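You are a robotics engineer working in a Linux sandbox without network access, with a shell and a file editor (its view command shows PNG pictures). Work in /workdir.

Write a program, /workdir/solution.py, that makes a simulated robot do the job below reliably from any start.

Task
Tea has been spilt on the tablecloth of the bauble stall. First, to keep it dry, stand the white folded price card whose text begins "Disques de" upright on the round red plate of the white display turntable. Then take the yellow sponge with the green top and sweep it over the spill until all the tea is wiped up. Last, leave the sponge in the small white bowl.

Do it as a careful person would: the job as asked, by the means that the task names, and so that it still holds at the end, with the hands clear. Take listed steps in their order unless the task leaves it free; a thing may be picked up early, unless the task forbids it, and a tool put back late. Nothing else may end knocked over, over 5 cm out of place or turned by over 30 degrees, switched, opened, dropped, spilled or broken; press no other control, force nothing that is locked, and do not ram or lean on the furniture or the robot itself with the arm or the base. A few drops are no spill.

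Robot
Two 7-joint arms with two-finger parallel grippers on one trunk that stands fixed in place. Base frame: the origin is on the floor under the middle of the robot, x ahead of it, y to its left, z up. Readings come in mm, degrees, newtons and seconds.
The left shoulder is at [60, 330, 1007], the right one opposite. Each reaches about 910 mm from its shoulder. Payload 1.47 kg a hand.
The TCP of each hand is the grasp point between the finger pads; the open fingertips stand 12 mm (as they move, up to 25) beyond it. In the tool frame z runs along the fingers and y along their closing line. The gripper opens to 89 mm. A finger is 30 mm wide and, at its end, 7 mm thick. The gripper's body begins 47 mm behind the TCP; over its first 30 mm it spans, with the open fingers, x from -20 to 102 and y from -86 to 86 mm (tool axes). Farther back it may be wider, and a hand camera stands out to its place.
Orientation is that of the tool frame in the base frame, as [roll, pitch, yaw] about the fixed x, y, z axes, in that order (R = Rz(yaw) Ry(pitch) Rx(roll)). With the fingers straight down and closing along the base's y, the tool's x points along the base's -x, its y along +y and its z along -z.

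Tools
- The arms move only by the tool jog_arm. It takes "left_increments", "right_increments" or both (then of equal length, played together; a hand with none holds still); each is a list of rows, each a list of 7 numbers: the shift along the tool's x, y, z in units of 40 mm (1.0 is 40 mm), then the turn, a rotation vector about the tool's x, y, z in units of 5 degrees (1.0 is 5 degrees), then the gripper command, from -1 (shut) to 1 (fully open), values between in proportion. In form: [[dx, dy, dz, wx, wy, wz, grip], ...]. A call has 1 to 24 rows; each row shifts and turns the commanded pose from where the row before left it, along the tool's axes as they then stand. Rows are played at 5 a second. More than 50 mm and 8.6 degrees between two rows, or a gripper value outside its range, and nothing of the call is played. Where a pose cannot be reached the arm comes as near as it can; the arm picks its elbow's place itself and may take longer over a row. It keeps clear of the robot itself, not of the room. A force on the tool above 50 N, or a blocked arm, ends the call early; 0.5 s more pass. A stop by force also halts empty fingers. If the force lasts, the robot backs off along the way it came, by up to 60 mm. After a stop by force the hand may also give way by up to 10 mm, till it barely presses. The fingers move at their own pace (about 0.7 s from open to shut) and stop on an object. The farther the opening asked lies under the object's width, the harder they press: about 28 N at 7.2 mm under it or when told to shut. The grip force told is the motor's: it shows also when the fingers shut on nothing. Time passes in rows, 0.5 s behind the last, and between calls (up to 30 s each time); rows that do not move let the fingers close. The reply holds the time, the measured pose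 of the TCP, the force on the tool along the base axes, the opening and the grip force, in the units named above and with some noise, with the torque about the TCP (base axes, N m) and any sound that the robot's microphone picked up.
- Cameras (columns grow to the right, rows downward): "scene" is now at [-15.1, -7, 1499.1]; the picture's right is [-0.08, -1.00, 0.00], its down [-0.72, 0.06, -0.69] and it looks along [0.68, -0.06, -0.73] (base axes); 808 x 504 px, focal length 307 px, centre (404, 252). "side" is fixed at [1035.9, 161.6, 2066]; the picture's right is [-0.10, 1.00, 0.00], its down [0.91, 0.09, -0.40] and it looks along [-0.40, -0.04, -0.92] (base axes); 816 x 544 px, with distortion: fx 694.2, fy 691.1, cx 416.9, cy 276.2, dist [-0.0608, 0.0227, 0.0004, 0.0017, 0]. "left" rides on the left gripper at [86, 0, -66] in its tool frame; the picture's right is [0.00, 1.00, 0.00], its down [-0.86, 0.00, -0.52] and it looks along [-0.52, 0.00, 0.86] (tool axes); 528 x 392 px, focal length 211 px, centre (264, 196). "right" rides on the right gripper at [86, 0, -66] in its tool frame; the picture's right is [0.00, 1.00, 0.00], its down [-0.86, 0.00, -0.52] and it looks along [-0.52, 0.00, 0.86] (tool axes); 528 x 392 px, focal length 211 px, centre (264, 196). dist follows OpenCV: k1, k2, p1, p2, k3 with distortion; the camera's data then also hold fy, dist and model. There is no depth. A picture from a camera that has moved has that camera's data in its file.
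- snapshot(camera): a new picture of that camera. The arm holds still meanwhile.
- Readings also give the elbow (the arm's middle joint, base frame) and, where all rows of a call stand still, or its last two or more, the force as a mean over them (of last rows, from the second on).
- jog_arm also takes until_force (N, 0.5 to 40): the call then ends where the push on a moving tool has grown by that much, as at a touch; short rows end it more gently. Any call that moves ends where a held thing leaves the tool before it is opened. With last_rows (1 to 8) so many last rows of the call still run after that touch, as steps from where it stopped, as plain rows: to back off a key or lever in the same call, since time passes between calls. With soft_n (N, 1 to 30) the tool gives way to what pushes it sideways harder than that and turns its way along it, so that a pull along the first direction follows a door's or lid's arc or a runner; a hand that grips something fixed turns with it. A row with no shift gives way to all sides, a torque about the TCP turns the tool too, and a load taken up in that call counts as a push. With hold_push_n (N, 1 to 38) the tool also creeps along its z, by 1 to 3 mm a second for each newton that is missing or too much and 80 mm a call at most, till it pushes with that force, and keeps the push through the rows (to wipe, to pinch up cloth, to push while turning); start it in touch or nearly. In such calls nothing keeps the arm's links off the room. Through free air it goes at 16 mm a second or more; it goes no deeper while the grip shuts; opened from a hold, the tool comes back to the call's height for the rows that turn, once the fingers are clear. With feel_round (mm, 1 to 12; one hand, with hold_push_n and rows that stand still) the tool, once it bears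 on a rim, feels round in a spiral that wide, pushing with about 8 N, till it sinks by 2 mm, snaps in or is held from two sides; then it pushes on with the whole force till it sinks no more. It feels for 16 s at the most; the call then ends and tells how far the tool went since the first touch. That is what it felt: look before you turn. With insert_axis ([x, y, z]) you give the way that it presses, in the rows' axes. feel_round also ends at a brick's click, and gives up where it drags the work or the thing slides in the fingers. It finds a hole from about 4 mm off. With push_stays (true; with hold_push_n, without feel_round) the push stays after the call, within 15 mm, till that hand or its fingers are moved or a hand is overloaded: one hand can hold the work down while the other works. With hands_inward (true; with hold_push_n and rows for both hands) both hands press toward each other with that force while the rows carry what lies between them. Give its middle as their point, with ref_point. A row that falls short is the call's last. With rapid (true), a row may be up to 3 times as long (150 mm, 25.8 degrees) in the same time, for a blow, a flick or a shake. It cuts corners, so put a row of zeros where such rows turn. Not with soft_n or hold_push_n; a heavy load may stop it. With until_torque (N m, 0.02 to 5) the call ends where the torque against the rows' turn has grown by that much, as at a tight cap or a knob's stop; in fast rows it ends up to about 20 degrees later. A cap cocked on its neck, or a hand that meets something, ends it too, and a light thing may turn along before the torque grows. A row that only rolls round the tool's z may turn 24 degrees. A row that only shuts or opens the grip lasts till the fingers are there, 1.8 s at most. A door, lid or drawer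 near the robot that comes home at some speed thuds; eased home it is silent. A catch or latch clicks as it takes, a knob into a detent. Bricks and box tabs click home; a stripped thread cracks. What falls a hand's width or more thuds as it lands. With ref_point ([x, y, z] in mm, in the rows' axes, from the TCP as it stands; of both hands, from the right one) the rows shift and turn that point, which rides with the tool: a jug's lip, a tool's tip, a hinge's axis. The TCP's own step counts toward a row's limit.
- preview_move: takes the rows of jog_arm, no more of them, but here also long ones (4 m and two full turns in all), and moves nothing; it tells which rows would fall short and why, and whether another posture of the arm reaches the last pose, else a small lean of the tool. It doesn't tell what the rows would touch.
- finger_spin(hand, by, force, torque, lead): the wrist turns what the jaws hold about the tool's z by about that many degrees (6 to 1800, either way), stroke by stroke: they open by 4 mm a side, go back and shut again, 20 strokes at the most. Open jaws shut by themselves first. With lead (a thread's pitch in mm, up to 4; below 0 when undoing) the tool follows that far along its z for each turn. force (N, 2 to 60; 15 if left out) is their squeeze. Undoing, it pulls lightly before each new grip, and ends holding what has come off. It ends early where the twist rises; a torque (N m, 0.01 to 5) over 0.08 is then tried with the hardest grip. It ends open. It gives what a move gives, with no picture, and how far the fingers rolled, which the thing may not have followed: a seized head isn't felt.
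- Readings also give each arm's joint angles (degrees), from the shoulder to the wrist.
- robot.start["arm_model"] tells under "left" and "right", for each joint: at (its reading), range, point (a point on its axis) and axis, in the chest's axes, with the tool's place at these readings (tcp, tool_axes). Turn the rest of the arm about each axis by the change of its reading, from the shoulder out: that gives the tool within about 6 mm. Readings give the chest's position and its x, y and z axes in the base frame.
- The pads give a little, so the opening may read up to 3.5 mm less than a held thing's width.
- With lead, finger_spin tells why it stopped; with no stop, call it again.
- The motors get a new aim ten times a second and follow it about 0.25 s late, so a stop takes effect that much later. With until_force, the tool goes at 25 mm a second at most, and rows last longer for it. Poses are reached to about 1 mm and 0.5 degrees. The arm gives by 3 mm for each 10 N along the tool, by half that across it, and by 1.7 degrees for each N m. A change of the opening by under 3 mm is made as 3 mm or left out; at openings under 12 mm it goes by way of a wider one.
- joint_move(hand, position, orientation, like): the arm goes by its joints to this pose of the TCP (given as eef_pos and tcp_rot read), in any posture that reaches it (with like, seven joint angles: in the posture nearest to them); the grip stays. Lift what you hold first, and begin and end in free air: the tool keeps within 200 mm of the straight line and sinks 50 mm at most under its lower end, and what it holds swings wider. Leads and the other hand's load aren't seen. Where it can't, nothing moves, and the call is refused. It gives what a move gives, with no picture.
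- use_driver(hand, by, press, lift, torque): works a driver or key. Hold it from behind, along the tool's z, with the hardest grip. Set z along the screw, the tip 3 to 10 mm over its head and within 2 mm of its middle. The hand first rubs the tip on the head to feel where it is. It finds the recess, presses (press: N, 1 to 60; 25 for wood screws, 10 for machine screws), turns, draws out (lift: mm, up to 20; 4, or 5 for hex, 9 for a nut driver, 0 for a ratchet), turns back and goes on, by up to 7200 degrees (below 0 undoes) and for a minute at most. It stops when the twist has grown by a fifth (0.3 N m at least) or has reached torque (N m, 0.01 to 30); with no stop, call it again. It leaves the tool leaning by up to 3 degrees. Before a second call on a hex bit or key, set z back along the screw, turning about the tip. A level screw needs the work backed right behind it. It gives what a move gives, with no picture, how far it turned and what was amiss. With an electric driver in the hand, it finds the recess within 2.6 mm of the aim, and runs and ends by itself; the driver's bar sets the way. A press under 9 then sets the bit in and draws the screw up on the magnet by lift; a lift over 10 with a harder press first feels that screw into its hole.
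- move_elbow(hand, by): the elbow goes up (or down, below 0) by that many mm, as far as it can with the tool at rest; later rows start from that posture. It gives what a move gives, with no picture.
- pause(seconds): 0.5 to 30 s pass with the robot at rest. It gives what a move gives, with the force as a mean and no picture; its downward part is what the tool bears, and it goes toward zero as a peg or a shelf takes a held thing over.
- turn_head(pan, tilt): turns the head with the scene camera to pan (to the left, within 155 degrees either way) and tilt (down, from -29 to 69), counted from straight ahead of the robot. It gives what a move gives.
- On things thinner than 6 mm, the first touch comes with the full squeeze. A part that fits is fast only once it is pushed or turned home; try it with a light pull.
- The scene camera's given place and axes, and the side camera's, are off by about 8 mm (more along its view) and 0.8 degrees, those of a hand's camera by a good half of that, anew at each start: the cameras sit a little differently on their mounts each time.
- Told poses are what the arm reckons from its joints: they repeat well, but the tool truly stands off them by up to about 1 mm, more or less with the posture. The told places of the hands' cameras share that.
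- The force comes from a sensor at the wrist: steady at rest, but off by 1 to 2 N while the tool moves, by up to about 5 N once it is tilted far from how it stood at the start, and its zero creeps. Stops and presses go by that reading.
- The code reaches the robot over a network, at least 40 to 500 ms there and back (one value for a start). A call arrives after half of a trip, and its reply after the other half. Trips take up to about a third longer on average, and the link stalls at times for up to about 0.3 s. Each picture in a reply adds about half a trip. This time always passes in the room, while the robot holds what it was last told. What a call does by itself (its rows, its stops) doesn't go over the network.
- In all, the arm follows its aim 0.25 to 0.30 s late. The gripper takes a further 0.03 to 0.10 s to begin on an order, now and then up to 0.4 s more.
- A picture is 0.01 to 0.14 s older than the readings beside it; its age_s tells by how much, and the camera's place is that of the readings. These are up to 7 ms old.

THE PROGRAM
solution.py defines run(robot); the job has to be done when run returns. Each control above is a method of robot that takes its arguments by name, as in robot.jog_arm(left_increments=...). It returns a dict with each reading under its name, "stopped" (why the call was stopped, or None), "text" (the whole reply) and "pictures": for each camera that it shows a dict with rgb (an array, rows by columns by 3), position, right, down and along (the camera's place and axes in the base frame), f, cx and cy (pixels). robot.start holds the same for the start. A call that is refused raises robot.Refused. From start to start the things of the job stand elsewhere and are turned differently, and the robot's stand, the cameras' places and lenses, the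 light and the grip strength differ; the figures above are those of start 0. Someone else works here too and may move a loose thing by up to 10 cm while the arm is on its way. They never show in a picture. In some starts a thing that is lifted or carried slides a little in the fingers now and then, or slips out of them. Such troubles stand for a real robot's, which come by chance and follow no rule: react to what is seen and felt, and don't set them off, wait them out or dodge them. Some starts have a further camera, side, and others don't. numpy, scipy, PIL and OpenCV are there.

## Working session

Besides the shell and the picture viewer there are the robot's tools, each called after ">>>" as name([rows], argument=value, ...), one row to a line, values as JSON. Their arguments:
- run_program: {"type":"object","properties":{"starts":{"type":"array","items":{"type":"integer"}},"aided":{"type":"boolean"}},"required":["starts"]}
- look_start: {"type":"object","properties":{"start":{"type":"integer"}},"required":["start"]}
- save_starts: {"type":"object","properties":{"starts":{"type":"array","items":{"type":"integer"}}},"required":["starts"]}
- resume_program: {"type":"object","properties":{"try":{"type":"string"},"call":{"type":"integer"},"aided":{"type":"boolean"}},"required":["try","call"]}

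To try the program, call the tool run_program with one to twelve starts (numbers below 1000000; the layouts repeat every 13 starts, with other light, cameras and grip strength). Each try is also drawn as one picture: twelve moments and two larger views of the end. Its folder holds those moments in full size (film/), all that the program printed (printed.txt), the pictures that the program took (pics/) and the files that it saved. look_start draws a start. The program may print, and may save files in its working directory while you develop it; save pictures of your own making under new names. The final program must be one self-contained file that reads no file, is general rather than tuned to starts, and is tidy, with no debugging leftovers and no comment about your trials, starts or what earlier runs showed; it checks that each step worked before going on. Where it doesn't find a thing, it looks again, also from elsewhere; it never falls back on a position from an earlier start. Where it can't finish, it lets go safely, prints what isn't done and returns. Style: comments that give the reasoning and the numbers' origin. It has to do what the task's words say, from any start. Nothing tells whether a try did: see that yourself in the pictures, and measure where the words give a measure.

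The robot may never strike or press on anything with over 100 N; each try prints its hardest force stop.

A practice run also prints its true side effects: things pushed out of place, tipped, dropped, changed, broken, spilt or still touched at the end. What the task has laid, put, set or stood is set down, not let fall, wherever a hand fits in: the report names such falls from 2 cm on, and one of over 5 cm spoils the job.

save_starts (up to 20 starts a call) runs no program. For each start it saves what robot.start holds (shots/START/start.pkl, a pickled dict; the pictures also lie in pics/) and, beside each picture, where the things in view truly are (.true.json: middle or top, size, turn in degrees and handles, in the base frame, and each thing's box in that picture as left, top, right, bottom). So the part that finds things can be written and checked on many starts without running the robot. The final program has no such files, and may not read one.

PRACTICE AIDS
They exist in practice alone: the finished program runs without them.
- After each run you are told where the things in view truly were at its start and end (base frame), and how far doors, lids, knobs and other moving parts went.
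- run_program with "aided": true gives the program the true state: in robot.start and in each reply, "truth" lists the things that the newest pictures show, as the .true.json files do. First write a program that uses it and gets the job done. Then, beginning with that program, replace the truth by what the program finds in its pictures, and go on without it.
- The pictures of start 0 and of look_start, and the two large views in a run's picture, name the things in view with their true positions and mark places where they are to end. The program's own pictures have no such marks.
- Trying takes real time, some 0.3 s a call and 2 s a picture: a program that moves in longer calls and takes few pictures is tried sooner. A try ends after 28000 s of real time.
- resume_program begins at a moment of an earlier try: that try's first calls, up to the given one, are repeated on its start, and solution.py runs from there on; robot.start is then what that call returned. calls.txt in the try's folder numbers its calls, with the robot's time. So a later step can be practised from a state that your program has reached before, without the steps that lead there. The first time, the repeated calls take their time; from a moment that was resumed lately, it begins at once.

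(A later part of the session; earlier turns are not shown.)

View /workdir/view/m1.png

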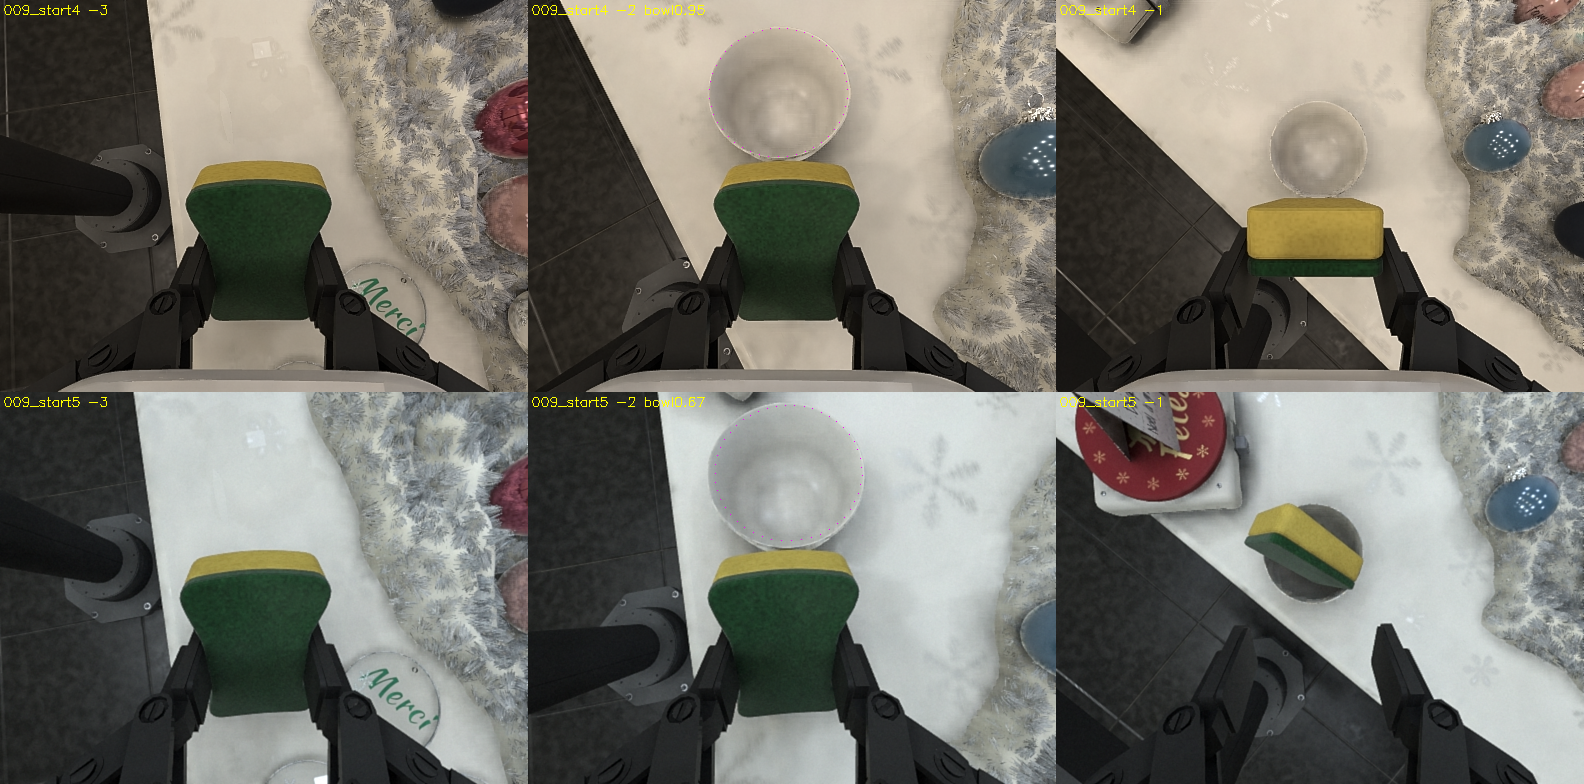

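```bash
cd /workdir && ls && cat build.sh && wc -l src/*.py && cat src/a_see.py
```

```text
__pycache__
build.sh
core.py
data.py
exp.py
lg.sh
lib0.py
mont.py
o1.py
pics
runs
see0.py
shots
show.py
showlog.py
solution.py
src
start0
summ.py
t1.py
t2.py
t3.py
t4.py
t5.py
t6.py
t7.py
view
#!/bin/bash
cd /workdir; cat src/a_see.py src/b_map.py src/c_arm.py src/d_job.py > core.py
if [ "$1" = final ]; then cp core.py solution.py; else cat core.py src/z_debug.py $@ > solution.py; fi
python3 -m py_compile solution.py
  253 src/a_see.py
  132 src/b_map.py
  158 src/c_arm.py
  393 src/d_job.py
   49 src/z_debug.py
  985 total
"""Stand the price card on the turntable, wipe up the tea, leave the sponge in the bowl.

Things are found in the hand cameras' pictures by fitting their outlines.  A map of the stall
tells where a hand fits and along which way a thing is carried best.  Each step is a loop of
"look, act, look again", so a thing that was moved or has slipped is simply taken anew.

Units are mm, degrees and N.  A pose is [x, y, z, heading, lean]: the heading is the way the
hand's camera side faces, and the lean tips the fingers from straight down toward that side.
"""
from collections import namedtuple

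import cv2
import numpy as np
from scipy import ndimage, sparse
from scipy.sparse.csgraph import dijkstra
from scipy.spatial.transform import Rotation
from scipy.stats import siegelslopes

# The things' own measures.  Their places come from the pictures, and every set-down is by touch.
TABLE = 750.0                 # height of the tablecloth
CARD = (74.0, 51.0, 74.0)     # length of the fold, width of the foot, height
SPONGE = (90.0, 60.0, 32.0)
BOWL_RADIUS, BOWL_HEIGHT = 47.0, 49.0
PLATE_RADIUS, PLATE_HEIGHT = 72.5, 46.0
TURNTABLE_RADIUS = 106.0      # to the corners of its 150 mm square base


class Mishap(Exception):
    """A step went wrong in a way that another look and another try may mend."""


class Impossible(Exception):
    """The job can't go on."""


def turn_z(degrees):
    return Rotation.from_euler("z", degrees, degrees=True).as_matrix()


def toward(heading):
    """Level unit vectors for headings."""
    h = np.radians(heading)
    return np.stack([np.cos(h), np.sin(h), np.zeros_like(h)], -1)


def wrap(degrees, period=360):
    return (degrees + period / 2) % period - period / 2


def apart(a, b):
    """Level distance."""
    return np.linalg.norm(np.asarray(a)[..., :2] - np.asarray(b)[..., :2], axis=-1)


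# ------------------------------------------------------------------------------------ pictures

def blur(image, sigma):
    return cv2.GaussianBlur(image.astype(np.float32), (0, 0), sigma)


def disc(radius):
    return cv2.getStructuringElement(cv2.MORPH_ELLIPSE, (2 * int(radius) + 1,) * 2)


def slopes(image):
    return [cv2.Sobel(image, cv2.CV_32F, *order) / 8 for order in ((1, 0), (0, 1))]


def sample(image, uv):
    """Values of an image at an array of pixel places; zero outside it."""
    flat = uv.reshape(-1, 2)
    table = np.zeros((len(flat) // 4096 + 1, 4096, 2), np.float32)   # remap wants a 2-D table
    table.reshape(-1, 2)[:len(flat)] = flat
    values = cv2.remap(image.astype(np.float32, copy=False), table, None, cv2.INTER_LINEAR)
    channels = image.shape[2:]
    return values.reshape((-1,) + channels)[:len(flat)].reshape(uv.shape[:-1] + channels)


class View:
    """A picture, with maps of what its pixels look like.

    Colours are logarithms of ratios to the white cloth (the brightest quarter of the picture),
    so that neither the light's strength nor its cast matters.
    """

    def __init__(self, picture):
        self.eye = np.array(picture["position"], float)
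        self.axes = np.array([picture[k] for k in ("right", "down", "along")], float)
        self.f, self.centre = picture["f"], np.array([picture["cx"], picture["cy"]])
        image = blur(picture["rgb"], 1) + 8   # the 8 keeps the grain of black from being colour
        bright = image.mean(2) >= np.percentile(image.mean(2), 75)
        log = np.log(image / np.median(image[bright], axis=0))
        red = blur(log[..., 0] - log[..., 1], 0.7)
        yellow = blur(log[..., :2].mean(2) - log[..., 2], 0.7)

        # Shade: how much darker than the cloth near by, with thin writing closed over.
        inkless = cv2.morphologyEx(log.mean(2), cv2.MORPH_CLOSE, disc(3))
        small = cv2.resize(inkless, None, fx=1 / 8, fy=1 / 8, interpolation=cv2.INTER_AREA)
        white = cv2.resize(blur(ndimage.percentile_filter(small, 88, 17), 3), bright.shape[::-1])
        shade = np.maximum(white, -0.3) - inkless
        # Fluff: the slope that is left across the main one, which a straight edge doesn't have.
        gx, gy = slopes(inkless)
        xx, yy, xy = blur(gx * gx, 1.5), blur(gy * gy, 1.5), blur(gx * gy, 1.5)
        fluff = np.sqrt(np.maximum((xx + yy) / 2 - np.hypot((xx - yy) / 2, xy), 0))
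        neutral = (abs(red) < 0.08) & (abs(yellow) < 0.14) & (shade < 1.1)

        self.cloth = neutral & (shade < 0.15) & (fluff < 0.008)
        self.tea = (yellow > 0.17) & (red > -0.05) & (red < 0.25) & (shade < 0.8)
        # Evidence for a surface, from -1 to 1.  The card and the bowl are white like the cloth,
        # but their steep sides get less light: a shade of 8 % already counts in full.
        white_side = np.clip(shade / 0.08, 0, 1) - 1.5 * np.clip(fluff / 0.008 - 1, 0, 1)
        surfaces = {"white": np.where(neutral, white_side, -1),
                    "red": np.where(red > 0.45, 1, -1),
                    "green": np.where((red < -0.2) & (yellow > -0.05), 1, -1),
                    "yellow": np.where((yellow > 0.55) & (abs(red - 0.1) < 0.25), 1, -1)}
        self.surface = {name: value.astype(np.float32) for name, value in surfaces.items()}

        # Edges as (cos, sin) of twice their direction, so that dark-to-light and light-to-dark
        # count alike, and at full length once they stand clear of this picture's grain.
        gx, gy = slopes(log - blur(log, 3))
        xx, yy, xy = (gx * gx).mean(2), (gy * gy).mean(2), (gx * gy).mean(2)
        grain = np.percentile((xx + yy)[bright], 40)
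        edges = np.dstack([yy - xx, -2 * xy]) / (xx + yy + 4 * grain + 1e-5)[..., None]
        self.sharp_edges, self.soft_edges = blur(edges, 0.7), blur(edges, 2)

    def at(self, image, points):
        """What one of the maps shows at points of the room."""
        d = (points - self.eye) @ self.axes.T
        return sample(image, self.centre + self.f * d[..., :2] / np.maximum(d[..., 2:], 1))


# A shape is a set of points on a thing that stands at the origin.  Each point on an edge comes
# with the edge's direction and the normals of the two faces that meet there; each point on a
# face, listed under that face's colour, with its normal.
Shape = namedtuple("Shape", "edges faces yaws least")
Found = namedtuple("Found", "score place yaw")
UP = np.array([0.0, 0.0, 1.0])


def edge_points(a, b, normal_1, normal_2):
    a, b = np.array(a, float), np.array(b, float)
    along = (b - a) / np.linalg.norm(b - a)
    return [(a + t * (b - a), along, normal_1, normal_2) for t in np.linspace(0.07, 0.93, 8)]


def make_shape(edges, faces, yaws, least):
    return Shape(np.array(edges, float), {k: np.array(v, float) for k, v in faces.items()},
                 np.array(yaws, float), least)


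def card_shape():
    x, y, z = CARD[0] / 2, CARD[1] / 2, CARD[2]
    leaf = {s: np.array([0, s * z, y]) / np.hypot(z, y) for s in (1, -1)}
    edges, faces = edge_points((-x, 0, z), (x, 0, z), leaf[1], leaf[-1]), []
    for s in leaf:
        edges += edge_points((-x, s * y, 0), (x, s * y, 0), leaf[s], leaf[s])
        for end in (1, -1):
            edges += edge_points((end * x, 0, z), (end * x, s * y, 0), leaf[s], (end, 0, 0))
        faces += [((u * x, s * y * v, z * (1 - v)), leaf[s])
                  for u in np.linspace(-0.8, 0.8, 4) for v in np.linspace(0.12, 0.88, 4)]
    return make_shape(edges, {"white": faces}, range(0, 180, 10), 0.58)


def sponge_shape():
    half = np.array([SPONGE[0] / 2, SPONGE[1] / 2, 0])
    corners = [half * sign + SPONGE[2] * UP
               for sign in ((1, -1, 0), (1, 1, 0), (-1, 1, 0), (-1, -1, 0))]
    edges, sides = [], []
    for k in range(4):
        a, b, out = corners[k], corners[(k + 1) % 4], toward(90.0 * k)
        edges += edge_points(a, b, UP, UP)
        sides += [(a + t * (b - a) - 0.65 * SPONGE[2] * UP, out) for t in (0.25, 0.5, 0.75)]
    top = [(half * (u, v, 0) + SPONGE[2] * UP, UP)
           for u in np.linspace(-0.8, 0.8, 5) for v in np.linspace(-0.75, 0.75, 4)]
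    return make_shape(edges, {"green": top, "yellow": sides}, range(0, 180, 10), 0.6)


def round_shape(radius, height, colour, least):
    angles = np.arange(0, 360, 7.5)
    edges = [(radius * toward(a) + height * UP, toward(a + 90), UP, UP) for a in angles]
    faces = [(r * radius * toward(a) + height * UP, UP) for a in angles[::3] for r in (0.6, 0.88)]
    return make_shape(edges, {colour: faces}, [0], least)


SHAPES = {"card": card_shape(),
          "sponge": sponge_shape(),
          "bowl": round_shape(BOWL_RADIUS, BOWL_HEIGHT, "white", 0.6),
          "plate": round_shape(PLATE_RADIUS, PLATE_HEIGHT, "red", 0.6)}


def sight(view, points, normals, places):
    """Where a shape's points show (in focal lengths from the centre), and how well (0 to 1)."""
    away = places - view.eye
    d = (away @ view.axes.T)[:, None] + points @ view.axes.T
    where = d[..., :2] / np.maximum(d[..., 2:], 1)
    facing = np.max([-away @ n.T - (points * n).sum(1) for n in normals], 0)
    # A face seen almost edge-on counts little: its edges all fall on one line.
    weight = np.clip(facing / np.linalg.norm(d, axis=2) / 0.2, 0, 1)
    return where, weight * (abs(where) < (view.centre - 2) / view.f).all(2)


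def match(views, shape, places, yaw, rough=False):
    """How well the shape, turned by yaw, explains the pictures at each of the places."""
    turn = turn_z(yaw).T
    edges = shape.edges @ turn
    sums = np.zeros((4, len(places)))
    for view in views:
        where, weight = sight(view, edges[:, 0], (edges[:, 2], edges[:, 3]), places)
        along = edges[:, 1] @ view.axes.T
        u, v = np.moveaxis(along[:, :2] - where * along[:, 2:], -1, 0)
        seen = sample(view.soft_edges if rough else view.sharp_edges, where * view.f + view.centre)
        agree = (seen[..., 0] * (u * u - v * v) + seen[..., 1] * 2 * u * v) / (u * u + v * v + 1e-6)
        sums[:2] += (weight * agree).sum(1), weight.sum(1)
        for colour, faces in shape.faces.items():
            faces = faces @ turn
            where, weight = sight(view, faces[:, 0], (faces[:, 1],), places)
            seen = sample(view.surface[colour], where * view.f + view.centre)
            sums[2:] += (weight * seen).sum(1), weight.sum(1)
    # The added counts hold down the score of a shape of which only a little is in view.
    return sums[0] / (sums[1] + len(edges) / 4) + 0.4 * sums[2] / (sums[3] + 8)


def fit(views, shape, places):
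    """The best pose of the shape: a search over all places and yaws, then finer ones."""
    colour, faces = next(iter(shape.faces.items()))
    likely = [view.at(blur(view.surface[colour] > 0.5, 5), places[:, None] + faces[::4, 0]).mean(1)
              for view in views]
    places = places[np.max(likely, 0) > 0.4]
    best = Found(0.0, None, 0.0)
    if not len(places):
        return best
    scores = np.array([match(views, shape, places, yaw, rough=True) for yaw in shape.yaws])
    untried = scores.max(0)
    for _ in range(10):
        i = untried.argmax()
        place, yaw = places[i], shape.yaws[scores[:, i].argmax()]
        untried[apart(places, place) < 15] = -np.inf
        for step in (2, 1, 0.5):
            steps = step * np.arange(-2, 3)
            near = place + np.array([(x, y, 0) for x in steps for y in steps])
            yaws = yaw + 1.5 * steps if len(shape.yaws) > 1 else [yaw]
            fine = np.array([match(views, shape, near, y) for y in yaws])
            k, i = np.unravel_index(fine.argmax(), fine.shape)
            place, yaw = near[i], yaws[k]
        if fine.max() > best.score:
            best = Found(fine.max(), place, yaw)
    return best


def lattice(low, high, step):
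    """Points on the cloth, as an array of x by y by 3."""
    x, y = np.meshgrid(*(np.arange(a, b + step / 2, step) for a, b in zip(low, high)), indexing="ij")
    return np.stack([x, y, np.full(x.shape, TABLE)], -1)
```

```bash
cd /workdir && cat src/b_map.py src/c_arm.py
```

```text
def tea_in(view, near=None):
    """Points of the cloth that are wet: the largest puddle, or all that lie near a known one."""
    points = lattice((400, -600), (900, 600), 2)
    wet = view.at(view.tea, points) > 0.5
    # The sponge's yellow sides blur into the colour of tea.
    sponge = (view.surface["green"] > 0) | (view.surface["yellow"] > 0)
    sponge = cv2.morphologyEx(sponge.astype(np.uint8), cv2.MORPH_OPEN, disc(2))
    wet &= view.at(cv2.dilate(sponge, disc(4)), points) < 0.5
    wet = ndimage.binary_opening(wet, np.ones((2, 2)))
    if near is not None:
        return points[wet & near(points)]
    # Wood and jute have the colour of tea too, but don't lie in the midst of white cloth.
    cloth = view.at(view.cloth, points) > 0.5
    labels, _ = ndimage.label(ndimage.binary_fill_holes(ndimage.binary_closing(wet, disc(2))))
    sizes = np.bincount(labels.ravel())
    for label in 1 + np.argsort(-sizes[1:])[:6]:
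        away = ndimage.distance_transform_edt(labels != label)
        if sizes[label] > 100 and cloth[(away > 3) & (away < 8)].mean() > 0.4:
            return points[labels == label]
    return np.zeros((0, 3))


class Stall:
    """A map of the table from above: bare cloth, the spill, the job's things, other wares."""

    LOW, HIGH, CELL = (350.0, -600.0), (900.0, 750.0), 5.0
    BELOW = disc(55 / CELL)   # what a carried thing covers: half its diagonal, and a little

    def __init__(self, views):
        self.points = lattice(self.LOW, self.HIGH, self.CELL)
        self.things = {}
        self.spill = np.zeros(self.points.shape[:2], bool)
        # What stands on a spot hides it from every view, so one clear view shows it bare.
        cloth = np.any([view.at(view.cloth, self.points) > 0.5 for view in views], 0)
        cloth = ndimage.binary_opening(ndimage.binary_closing(cloth, disc(1)), disc(3))
        columns = cloth.any(0)
        if columns.sum() < 50:
            raise Impossible("no tablecloth is in view")
        # The table's front edge: a line through where the cloth begins, whatever hides parts of it.
        x, y = self.points[..., 0], self.points[..., 1]
        slope, front = siegelslopes(x[cloth.argmax(0)[columns], 0], y[0, columns])
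        self.inland = (x - front - slope * y + self.CELL).astype(np.float32)
        self.wares = ~cloth & (self.inland > 15)

    def at(self, grid, points):
        return sample(grid, (points[..., 1::-1] - self.LOW[::-1]) / self.CELL)

    def distance(self, cells):
        return ndimage.distance_transform_edt(~cells) * self.CELL

    def footprint(self, name, margin=0.0):
        _, place, yaw = self.things[name]
        if name in ("bowl", "plate"):
            radius = BOWL_RADIUS + 3 if name == "bowl" else TURNTABLE_RADIUS
            return apart(self.points, place) < radius + margin
        size = np.array(CARD if name == "card" else SPONGE)
        return (abs((self.points - place) @ turn_z(yaw))[..., :2] < size[:2] / 2 + margin).all(2)

    def note(self, name, found):
        """Enter a thing.  At its first place, what wasn't cloth is it and its shadow."""
        first = name not in self.things
        self.things[name] = found
        if first:
            self.wares &= ~self.footprint(name, 25)

    def note_spill(self, tea):
        cells = np.rint((tea[:, :2] - self.LOW) / self.CELL).astype(int)
        self.spill[cells[:, 0], cells[:, 1]] = True
        self.wares &= self.distance(self.spill) > 10

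    def heights(self, without):
        """How far things stand above the cloth, leaving out the one in hand.

        The pictures have no depth, so other wares are taken to rise with the distance from bare
        cloth, up to the 10 cm of the largest baubles: flat things and the blanket's hem stay low.
        """
        heights = np.clip(1.5 * self.distance(~self.wares) - 15, 10, 105) * self.wares
        tall = {"card": CARD[2], "sponge": SPONGE[2], "bowl": BOWL_HEIGHT, "plate": PLATE_HEIGHT}
        for name, found in self.things.items():
            if name != without:
                top = found.place[2] - TABLE + tall[name]
                heights = np.maximum(heights, top * self.footprint(name))
        return heights.astype(np.float32)

    def places(self, near=None, within=np.inf):
        """Where a thing may stand: on the table or, if that is known, on the plate."""
        places = self.points[self.inland > 12]
        if near is not None:
            places = places[apart(places, near) < within]
        if "plate" in self.things:
            places[apart(places, self.things["plate"].place) < PLATE_RADIUS, 2] += PLATE_HEIGHT
        return places

    def room(self, without):
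        """The distance from each spot to the nearest that isn't bare, dry cloth."""
        return np.minimum(self.distance((self.heights(without) > 0) | self.spill), self.inland)

    def harm(self, name):
        """How bad it is if the thing slips out over each spot.  On bare cloth it lands as it was
        held; on other things it topples; off the table's edge it is lost."""
        heights = self.heights(name)
        harm = (1 + 3 * self.spill + np.where(heights > 0, 10 + heights / 3, 0)
                + 100 * np.exp(-np.maximum(self.inland, 0) / 8))
        return cv2.filter2D(harm.astype(np.float32), -1, self.BELOW / self.BELOW.sum())

    def clearance(self, name, points):
        """How high the thing's foot is carried: 15 mm over what lies beneath, since it may have
        slid several millimetres in the fingers."""
        return TABLE + 15 + self.at(cv2.dilate(self.heights(name), self.BELOW), points)

    def way(self, name, start, end, toll):
        """Points for the foot of a carried thing: the way of least harm and toll."""
        harm = (self.harm(name) + toll).ravel()
        index = np.arange(toll.size).reshape(toll.shape)
        links = []
        for step in ((0, 1), (1, 0), (1, 1), (1, -1), (1, 2), (1, -2), (2, 1), (2, -1)):
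            a = index[2:-2, 2:-2].ravel()
            b = a + step[0] * index.shape[1] + step[1]
            links.append((np.hypot(*step) * (harm[a] + harm[b]), a, b))
        costs, a, b = map(np.concatenate, zip(*links))
        graph = sparse.csr_matrix((costs, (a, b)), (index.size,) * 2)
        first, cell = (apart(self.points, p).argmin() for p in (start, end))
        before = dijkstra(graph, directed=False, indices=first, return_predecessors=True)[1]
        cells = [cell]
        while before[cells[-1]] >= 0:
            cells.append(before[cells[-1]])
        way = np.vstack([start, self.points.reshape(-1, 3)[cells[-2:0:-1]], end])
        way[1:-1] = ndimage.uniform_filter1d(way, 5, axis=0, mode="nearest")[1:-1]
        way[:, 2] = (self.clearance(name, way) - 0.6 * apart(way[:, None], way)).max(1)   # ramps
        return way


# ---------------------------------------------------------------------------------------- arms

SHOULDER = {"left": np.array([60.0, 330.0, 1007.0]), "right": np.array([60.0, -330.0, 1007.0])}
FINGERTIP = 23.6   # beyond the TCP when the fingers are nearly shut
CLEAR = TABLE + 165   # at this height of the TCP the fingertips pass over the card on the plate


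def pose_at(point, heading, lean):
    """Poses from points, headings and leans that broadcast against each other."""
    return np.stack(np.broadcast_arrays(*np.moveaxis(point, -1, 0), heading, lean), -1)


def tool_axes(pose):
    """The tool's x, y and z as the rows of a matrix."""
    ahead, lean = toward(pose[..., 3]), np.radians(pose[..., 4:])
    return np.stack([ahead * np.cos(lean) + UP * np.sin(lean), np.cross(ahead, UP),
                     ahead * np.sin(lean) - UP * np.cos(lean)], -2)


def bearing(side, point):
    out = point[..., :3] - SHOULDER[side]
    return np.degrees(np.arctan2(out[..., 1], out[..., 0]))


def strain(side, pose):
    """How hard a pose is for the arm: 0 at ease, 1 near a limit, infinite beyond it.

    By the arm model the wrist joint lies 247 mm behind the TCP and 76 mm to the shoulder's side
    of the tool's axis, and at most 649 mm from the shoulder.  The last joint ends where the
    camera faces the shoulder; the elbow's swing shifts that by up to 40 degrees.
    """
    fingers = tool_axes(pose)[..., 2, :]
    wrist = pose[..., :3] - 247 * fingers - SHOULDER[side]
    along = (wrist * fingers).sum(-1)
    reach = np.hypot(along, np.linalg.norm(np.cross(wrist, fingers), axis=-1) - 76)
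    twist = abs(wrap(pose[..., 3] - bearing(side, pose)))
    lean = abs(pose[..., 4])
    cost = (np.maximum(reach - 560, 0) / 70) ** 2 + (twist / 130) ** 2 + (lean / 60) ** 2
    return np.where((reach < 632) & (twist + lean < 125), cost, np.inf)


def clash(stall, heights, pose, opening):
    """By how many millimetres the hand, at its worst point, would dip into things on the map."""
    finger = opening / 2 + 7
    hull = np.array([(x, s * y, z) for s in (1, -1) for x, y, z in (
        (15, finger, 20), (-15, finger, 20), (15, finger + 15, -12), (-15, finger + 15, -12),
        (20, 86, -47), (-20, 86, -47), (-20, 25, -47), (60, 45, -47), (102, 25, -47),
        (-45, 25, -120), (-45, 25, -170))])
    points = pose[..., None, :3] + hull @ tool_axes(pose)
    under = stall.at(heights, points)
    return np.where(under > 1, under + TABLE + 5 - points[..., 2], 0).max(-1).clip(0)


class Hand:
    """One arm, moved through poses."""

    def __init__(self, robot, side):
        self.robot, self.side = robot, side
        self.readings = robot.start
        self.opening = 89.0
        self.level = 0.0   # the lean at which what it holds is level

    def read(self, name):
        return self.readings[f"{self.side}_{name}"]

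    def rotation(self):
        return Rotation.from_euler("xyz", self.read("tcp_rot"), degrees=True).as_matrix()

    def pose(self):
        """The measured pose.  The last joint tells on which turn the heading is, so that going
        straight from one heading to another never leads through that joint's stop."""
        point, (_, across, fingers) = np.array(self.read("eef_pos")), self.rotation().T
        heading = np.degrees(np.arctan2(across[0], -across[1]))
        lean = np.degrees(np.arctan2(fingers @ toward(heading), -fingers[2]))
        last_joint = self.read("joint angles")[6] * (1 if self.side == "left" else -1)
        roughly = bearing(self.side, point) + last_joint
        return pose_at(point, roughly + wrap(heading - roughly), lean)

    def play(self, rows, **options):
        self.readings = self.robot.jog_arm(**{f"{self.side}_increments": rows}, **options)
        return self.readings["stopped"]

    def follow(self, poses, step=40.0, **options):
        """Go through the poses, step mm or 7 degrees a row.  Returns why it stopped, if it did."""
        poses = np.vstack([self.pose(), poses])
        poses[1:, 3] = wrap(poses[1:, 3])
        legs = np.diff(poses, axis=0)
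        length = np.maximum(np.linalg.norm(legs[:, :3], axis=1) / step,
                            np.linalg.norm(legs[:, 3:], axis=1) / 7)
        marks = np.append(0, np.cumsum(length + 1e-6))
        stops = np.linspace(0, marks[-1], int(np.ceil(marks[-1])) + 1)[1:]
        targets = np.stack([np.interp(stops, marks, column) for column in poses.T], 1)
        for first in range(0, len(targets), 24):
            point, axes, rows = np.array(self.read("eef_pos")), self.rotation().T, []
            for target in targets[first:first + 24]:
                turn = Rotation.from_matrix(axes @ tool_axes(target).T).as_rotvec(degrees=True)
                rows.append([*(axes @ (target[:3] - point) / 40).tolist(), *(turn / 5).tolist(),
                             self.opening / 44.5 - 1])
                point, axes = target[:3], tool_axes(target)
            stopped = self.play(rows, **options)
            if stopped:
                return stopped
            miss = self.pose() - target
            if np.linalg.norm(miss[:3]) > 8 or abs(wrap(miss[3:])).max() > 5:
                raise Mishap(f"the {self.side} arm fell short")
        return None

    def go(self, poses, **options):
        stopped = self.follow(poses, **options)
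        if stopped:
            raise Mishap(stopped)

    def shift(self, by, **options):
        return self.follow([self.pose() + np.append(by, (0, 0))], **options)

    def travel(self, pose):
        """With an empty hand: up, across above everything, and down."""
        start = self.pose()
        if apart(start, pose) < 25 and abs(start - pose)[3:].max() < 25:
            return self.go([pose])
        over = [np.array([*p[:2], max(p[2], CLEAR), *p[3:]]) for p in (start, pose)]
        if over[0][2] > start[2] + 3:
            self.go(over[:1])
        return self.go([over[1], pose])

    def grip(self, opening):
        """Three still rows give the fingers the 0.7 s that they need."""
        self.opening = min(float(opening), 89.0)
        self.play([[0.0] * 6 + [self.opening / 44.5 - 1]] * 3)

    def holds(self):
        return self.read("grasp_force") > 1.2

    def look(self):
        return View(self.robot.snapshot(camera=self.side)["pictures"][self.side])

    def look_down(self, point, height):
        """A picture from that height over the cloth.  The camera is set 31 degrees toward the
        fingers, so with this lean it looks straight down, from 40 mm ahead of the TCP and 101
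        above it.  The point comes to lie a little to the side that the fingers don't hide."""
        heading = bearing(self.side, point)
        tcp = np.append(point[:2], TABLE + height - 101) - (40 + 0.2 * height) * toward(heading)
        self.travel(pose_at(tcp, heading, 31.0))
        return self.look()

    def raise_elbow(self):
        """The elbow wanders from move to move, and takes the wrist's joints toward their stops."""
        self.readings = self.robot.move_elbow(hand=self.side, by=150)

    def park(self):
        """Aside and above the table's level, out of the other arm's way."""
        out = 1 if self.side == "left" else -1
        rest = np.array([410.0, out * 530.0, TABLE + 280, out * 20.0, 0.0])
        if abs(self.pose() - rest).max() > 10:
            self.travel(rest)
            self.raise_elbow()
```

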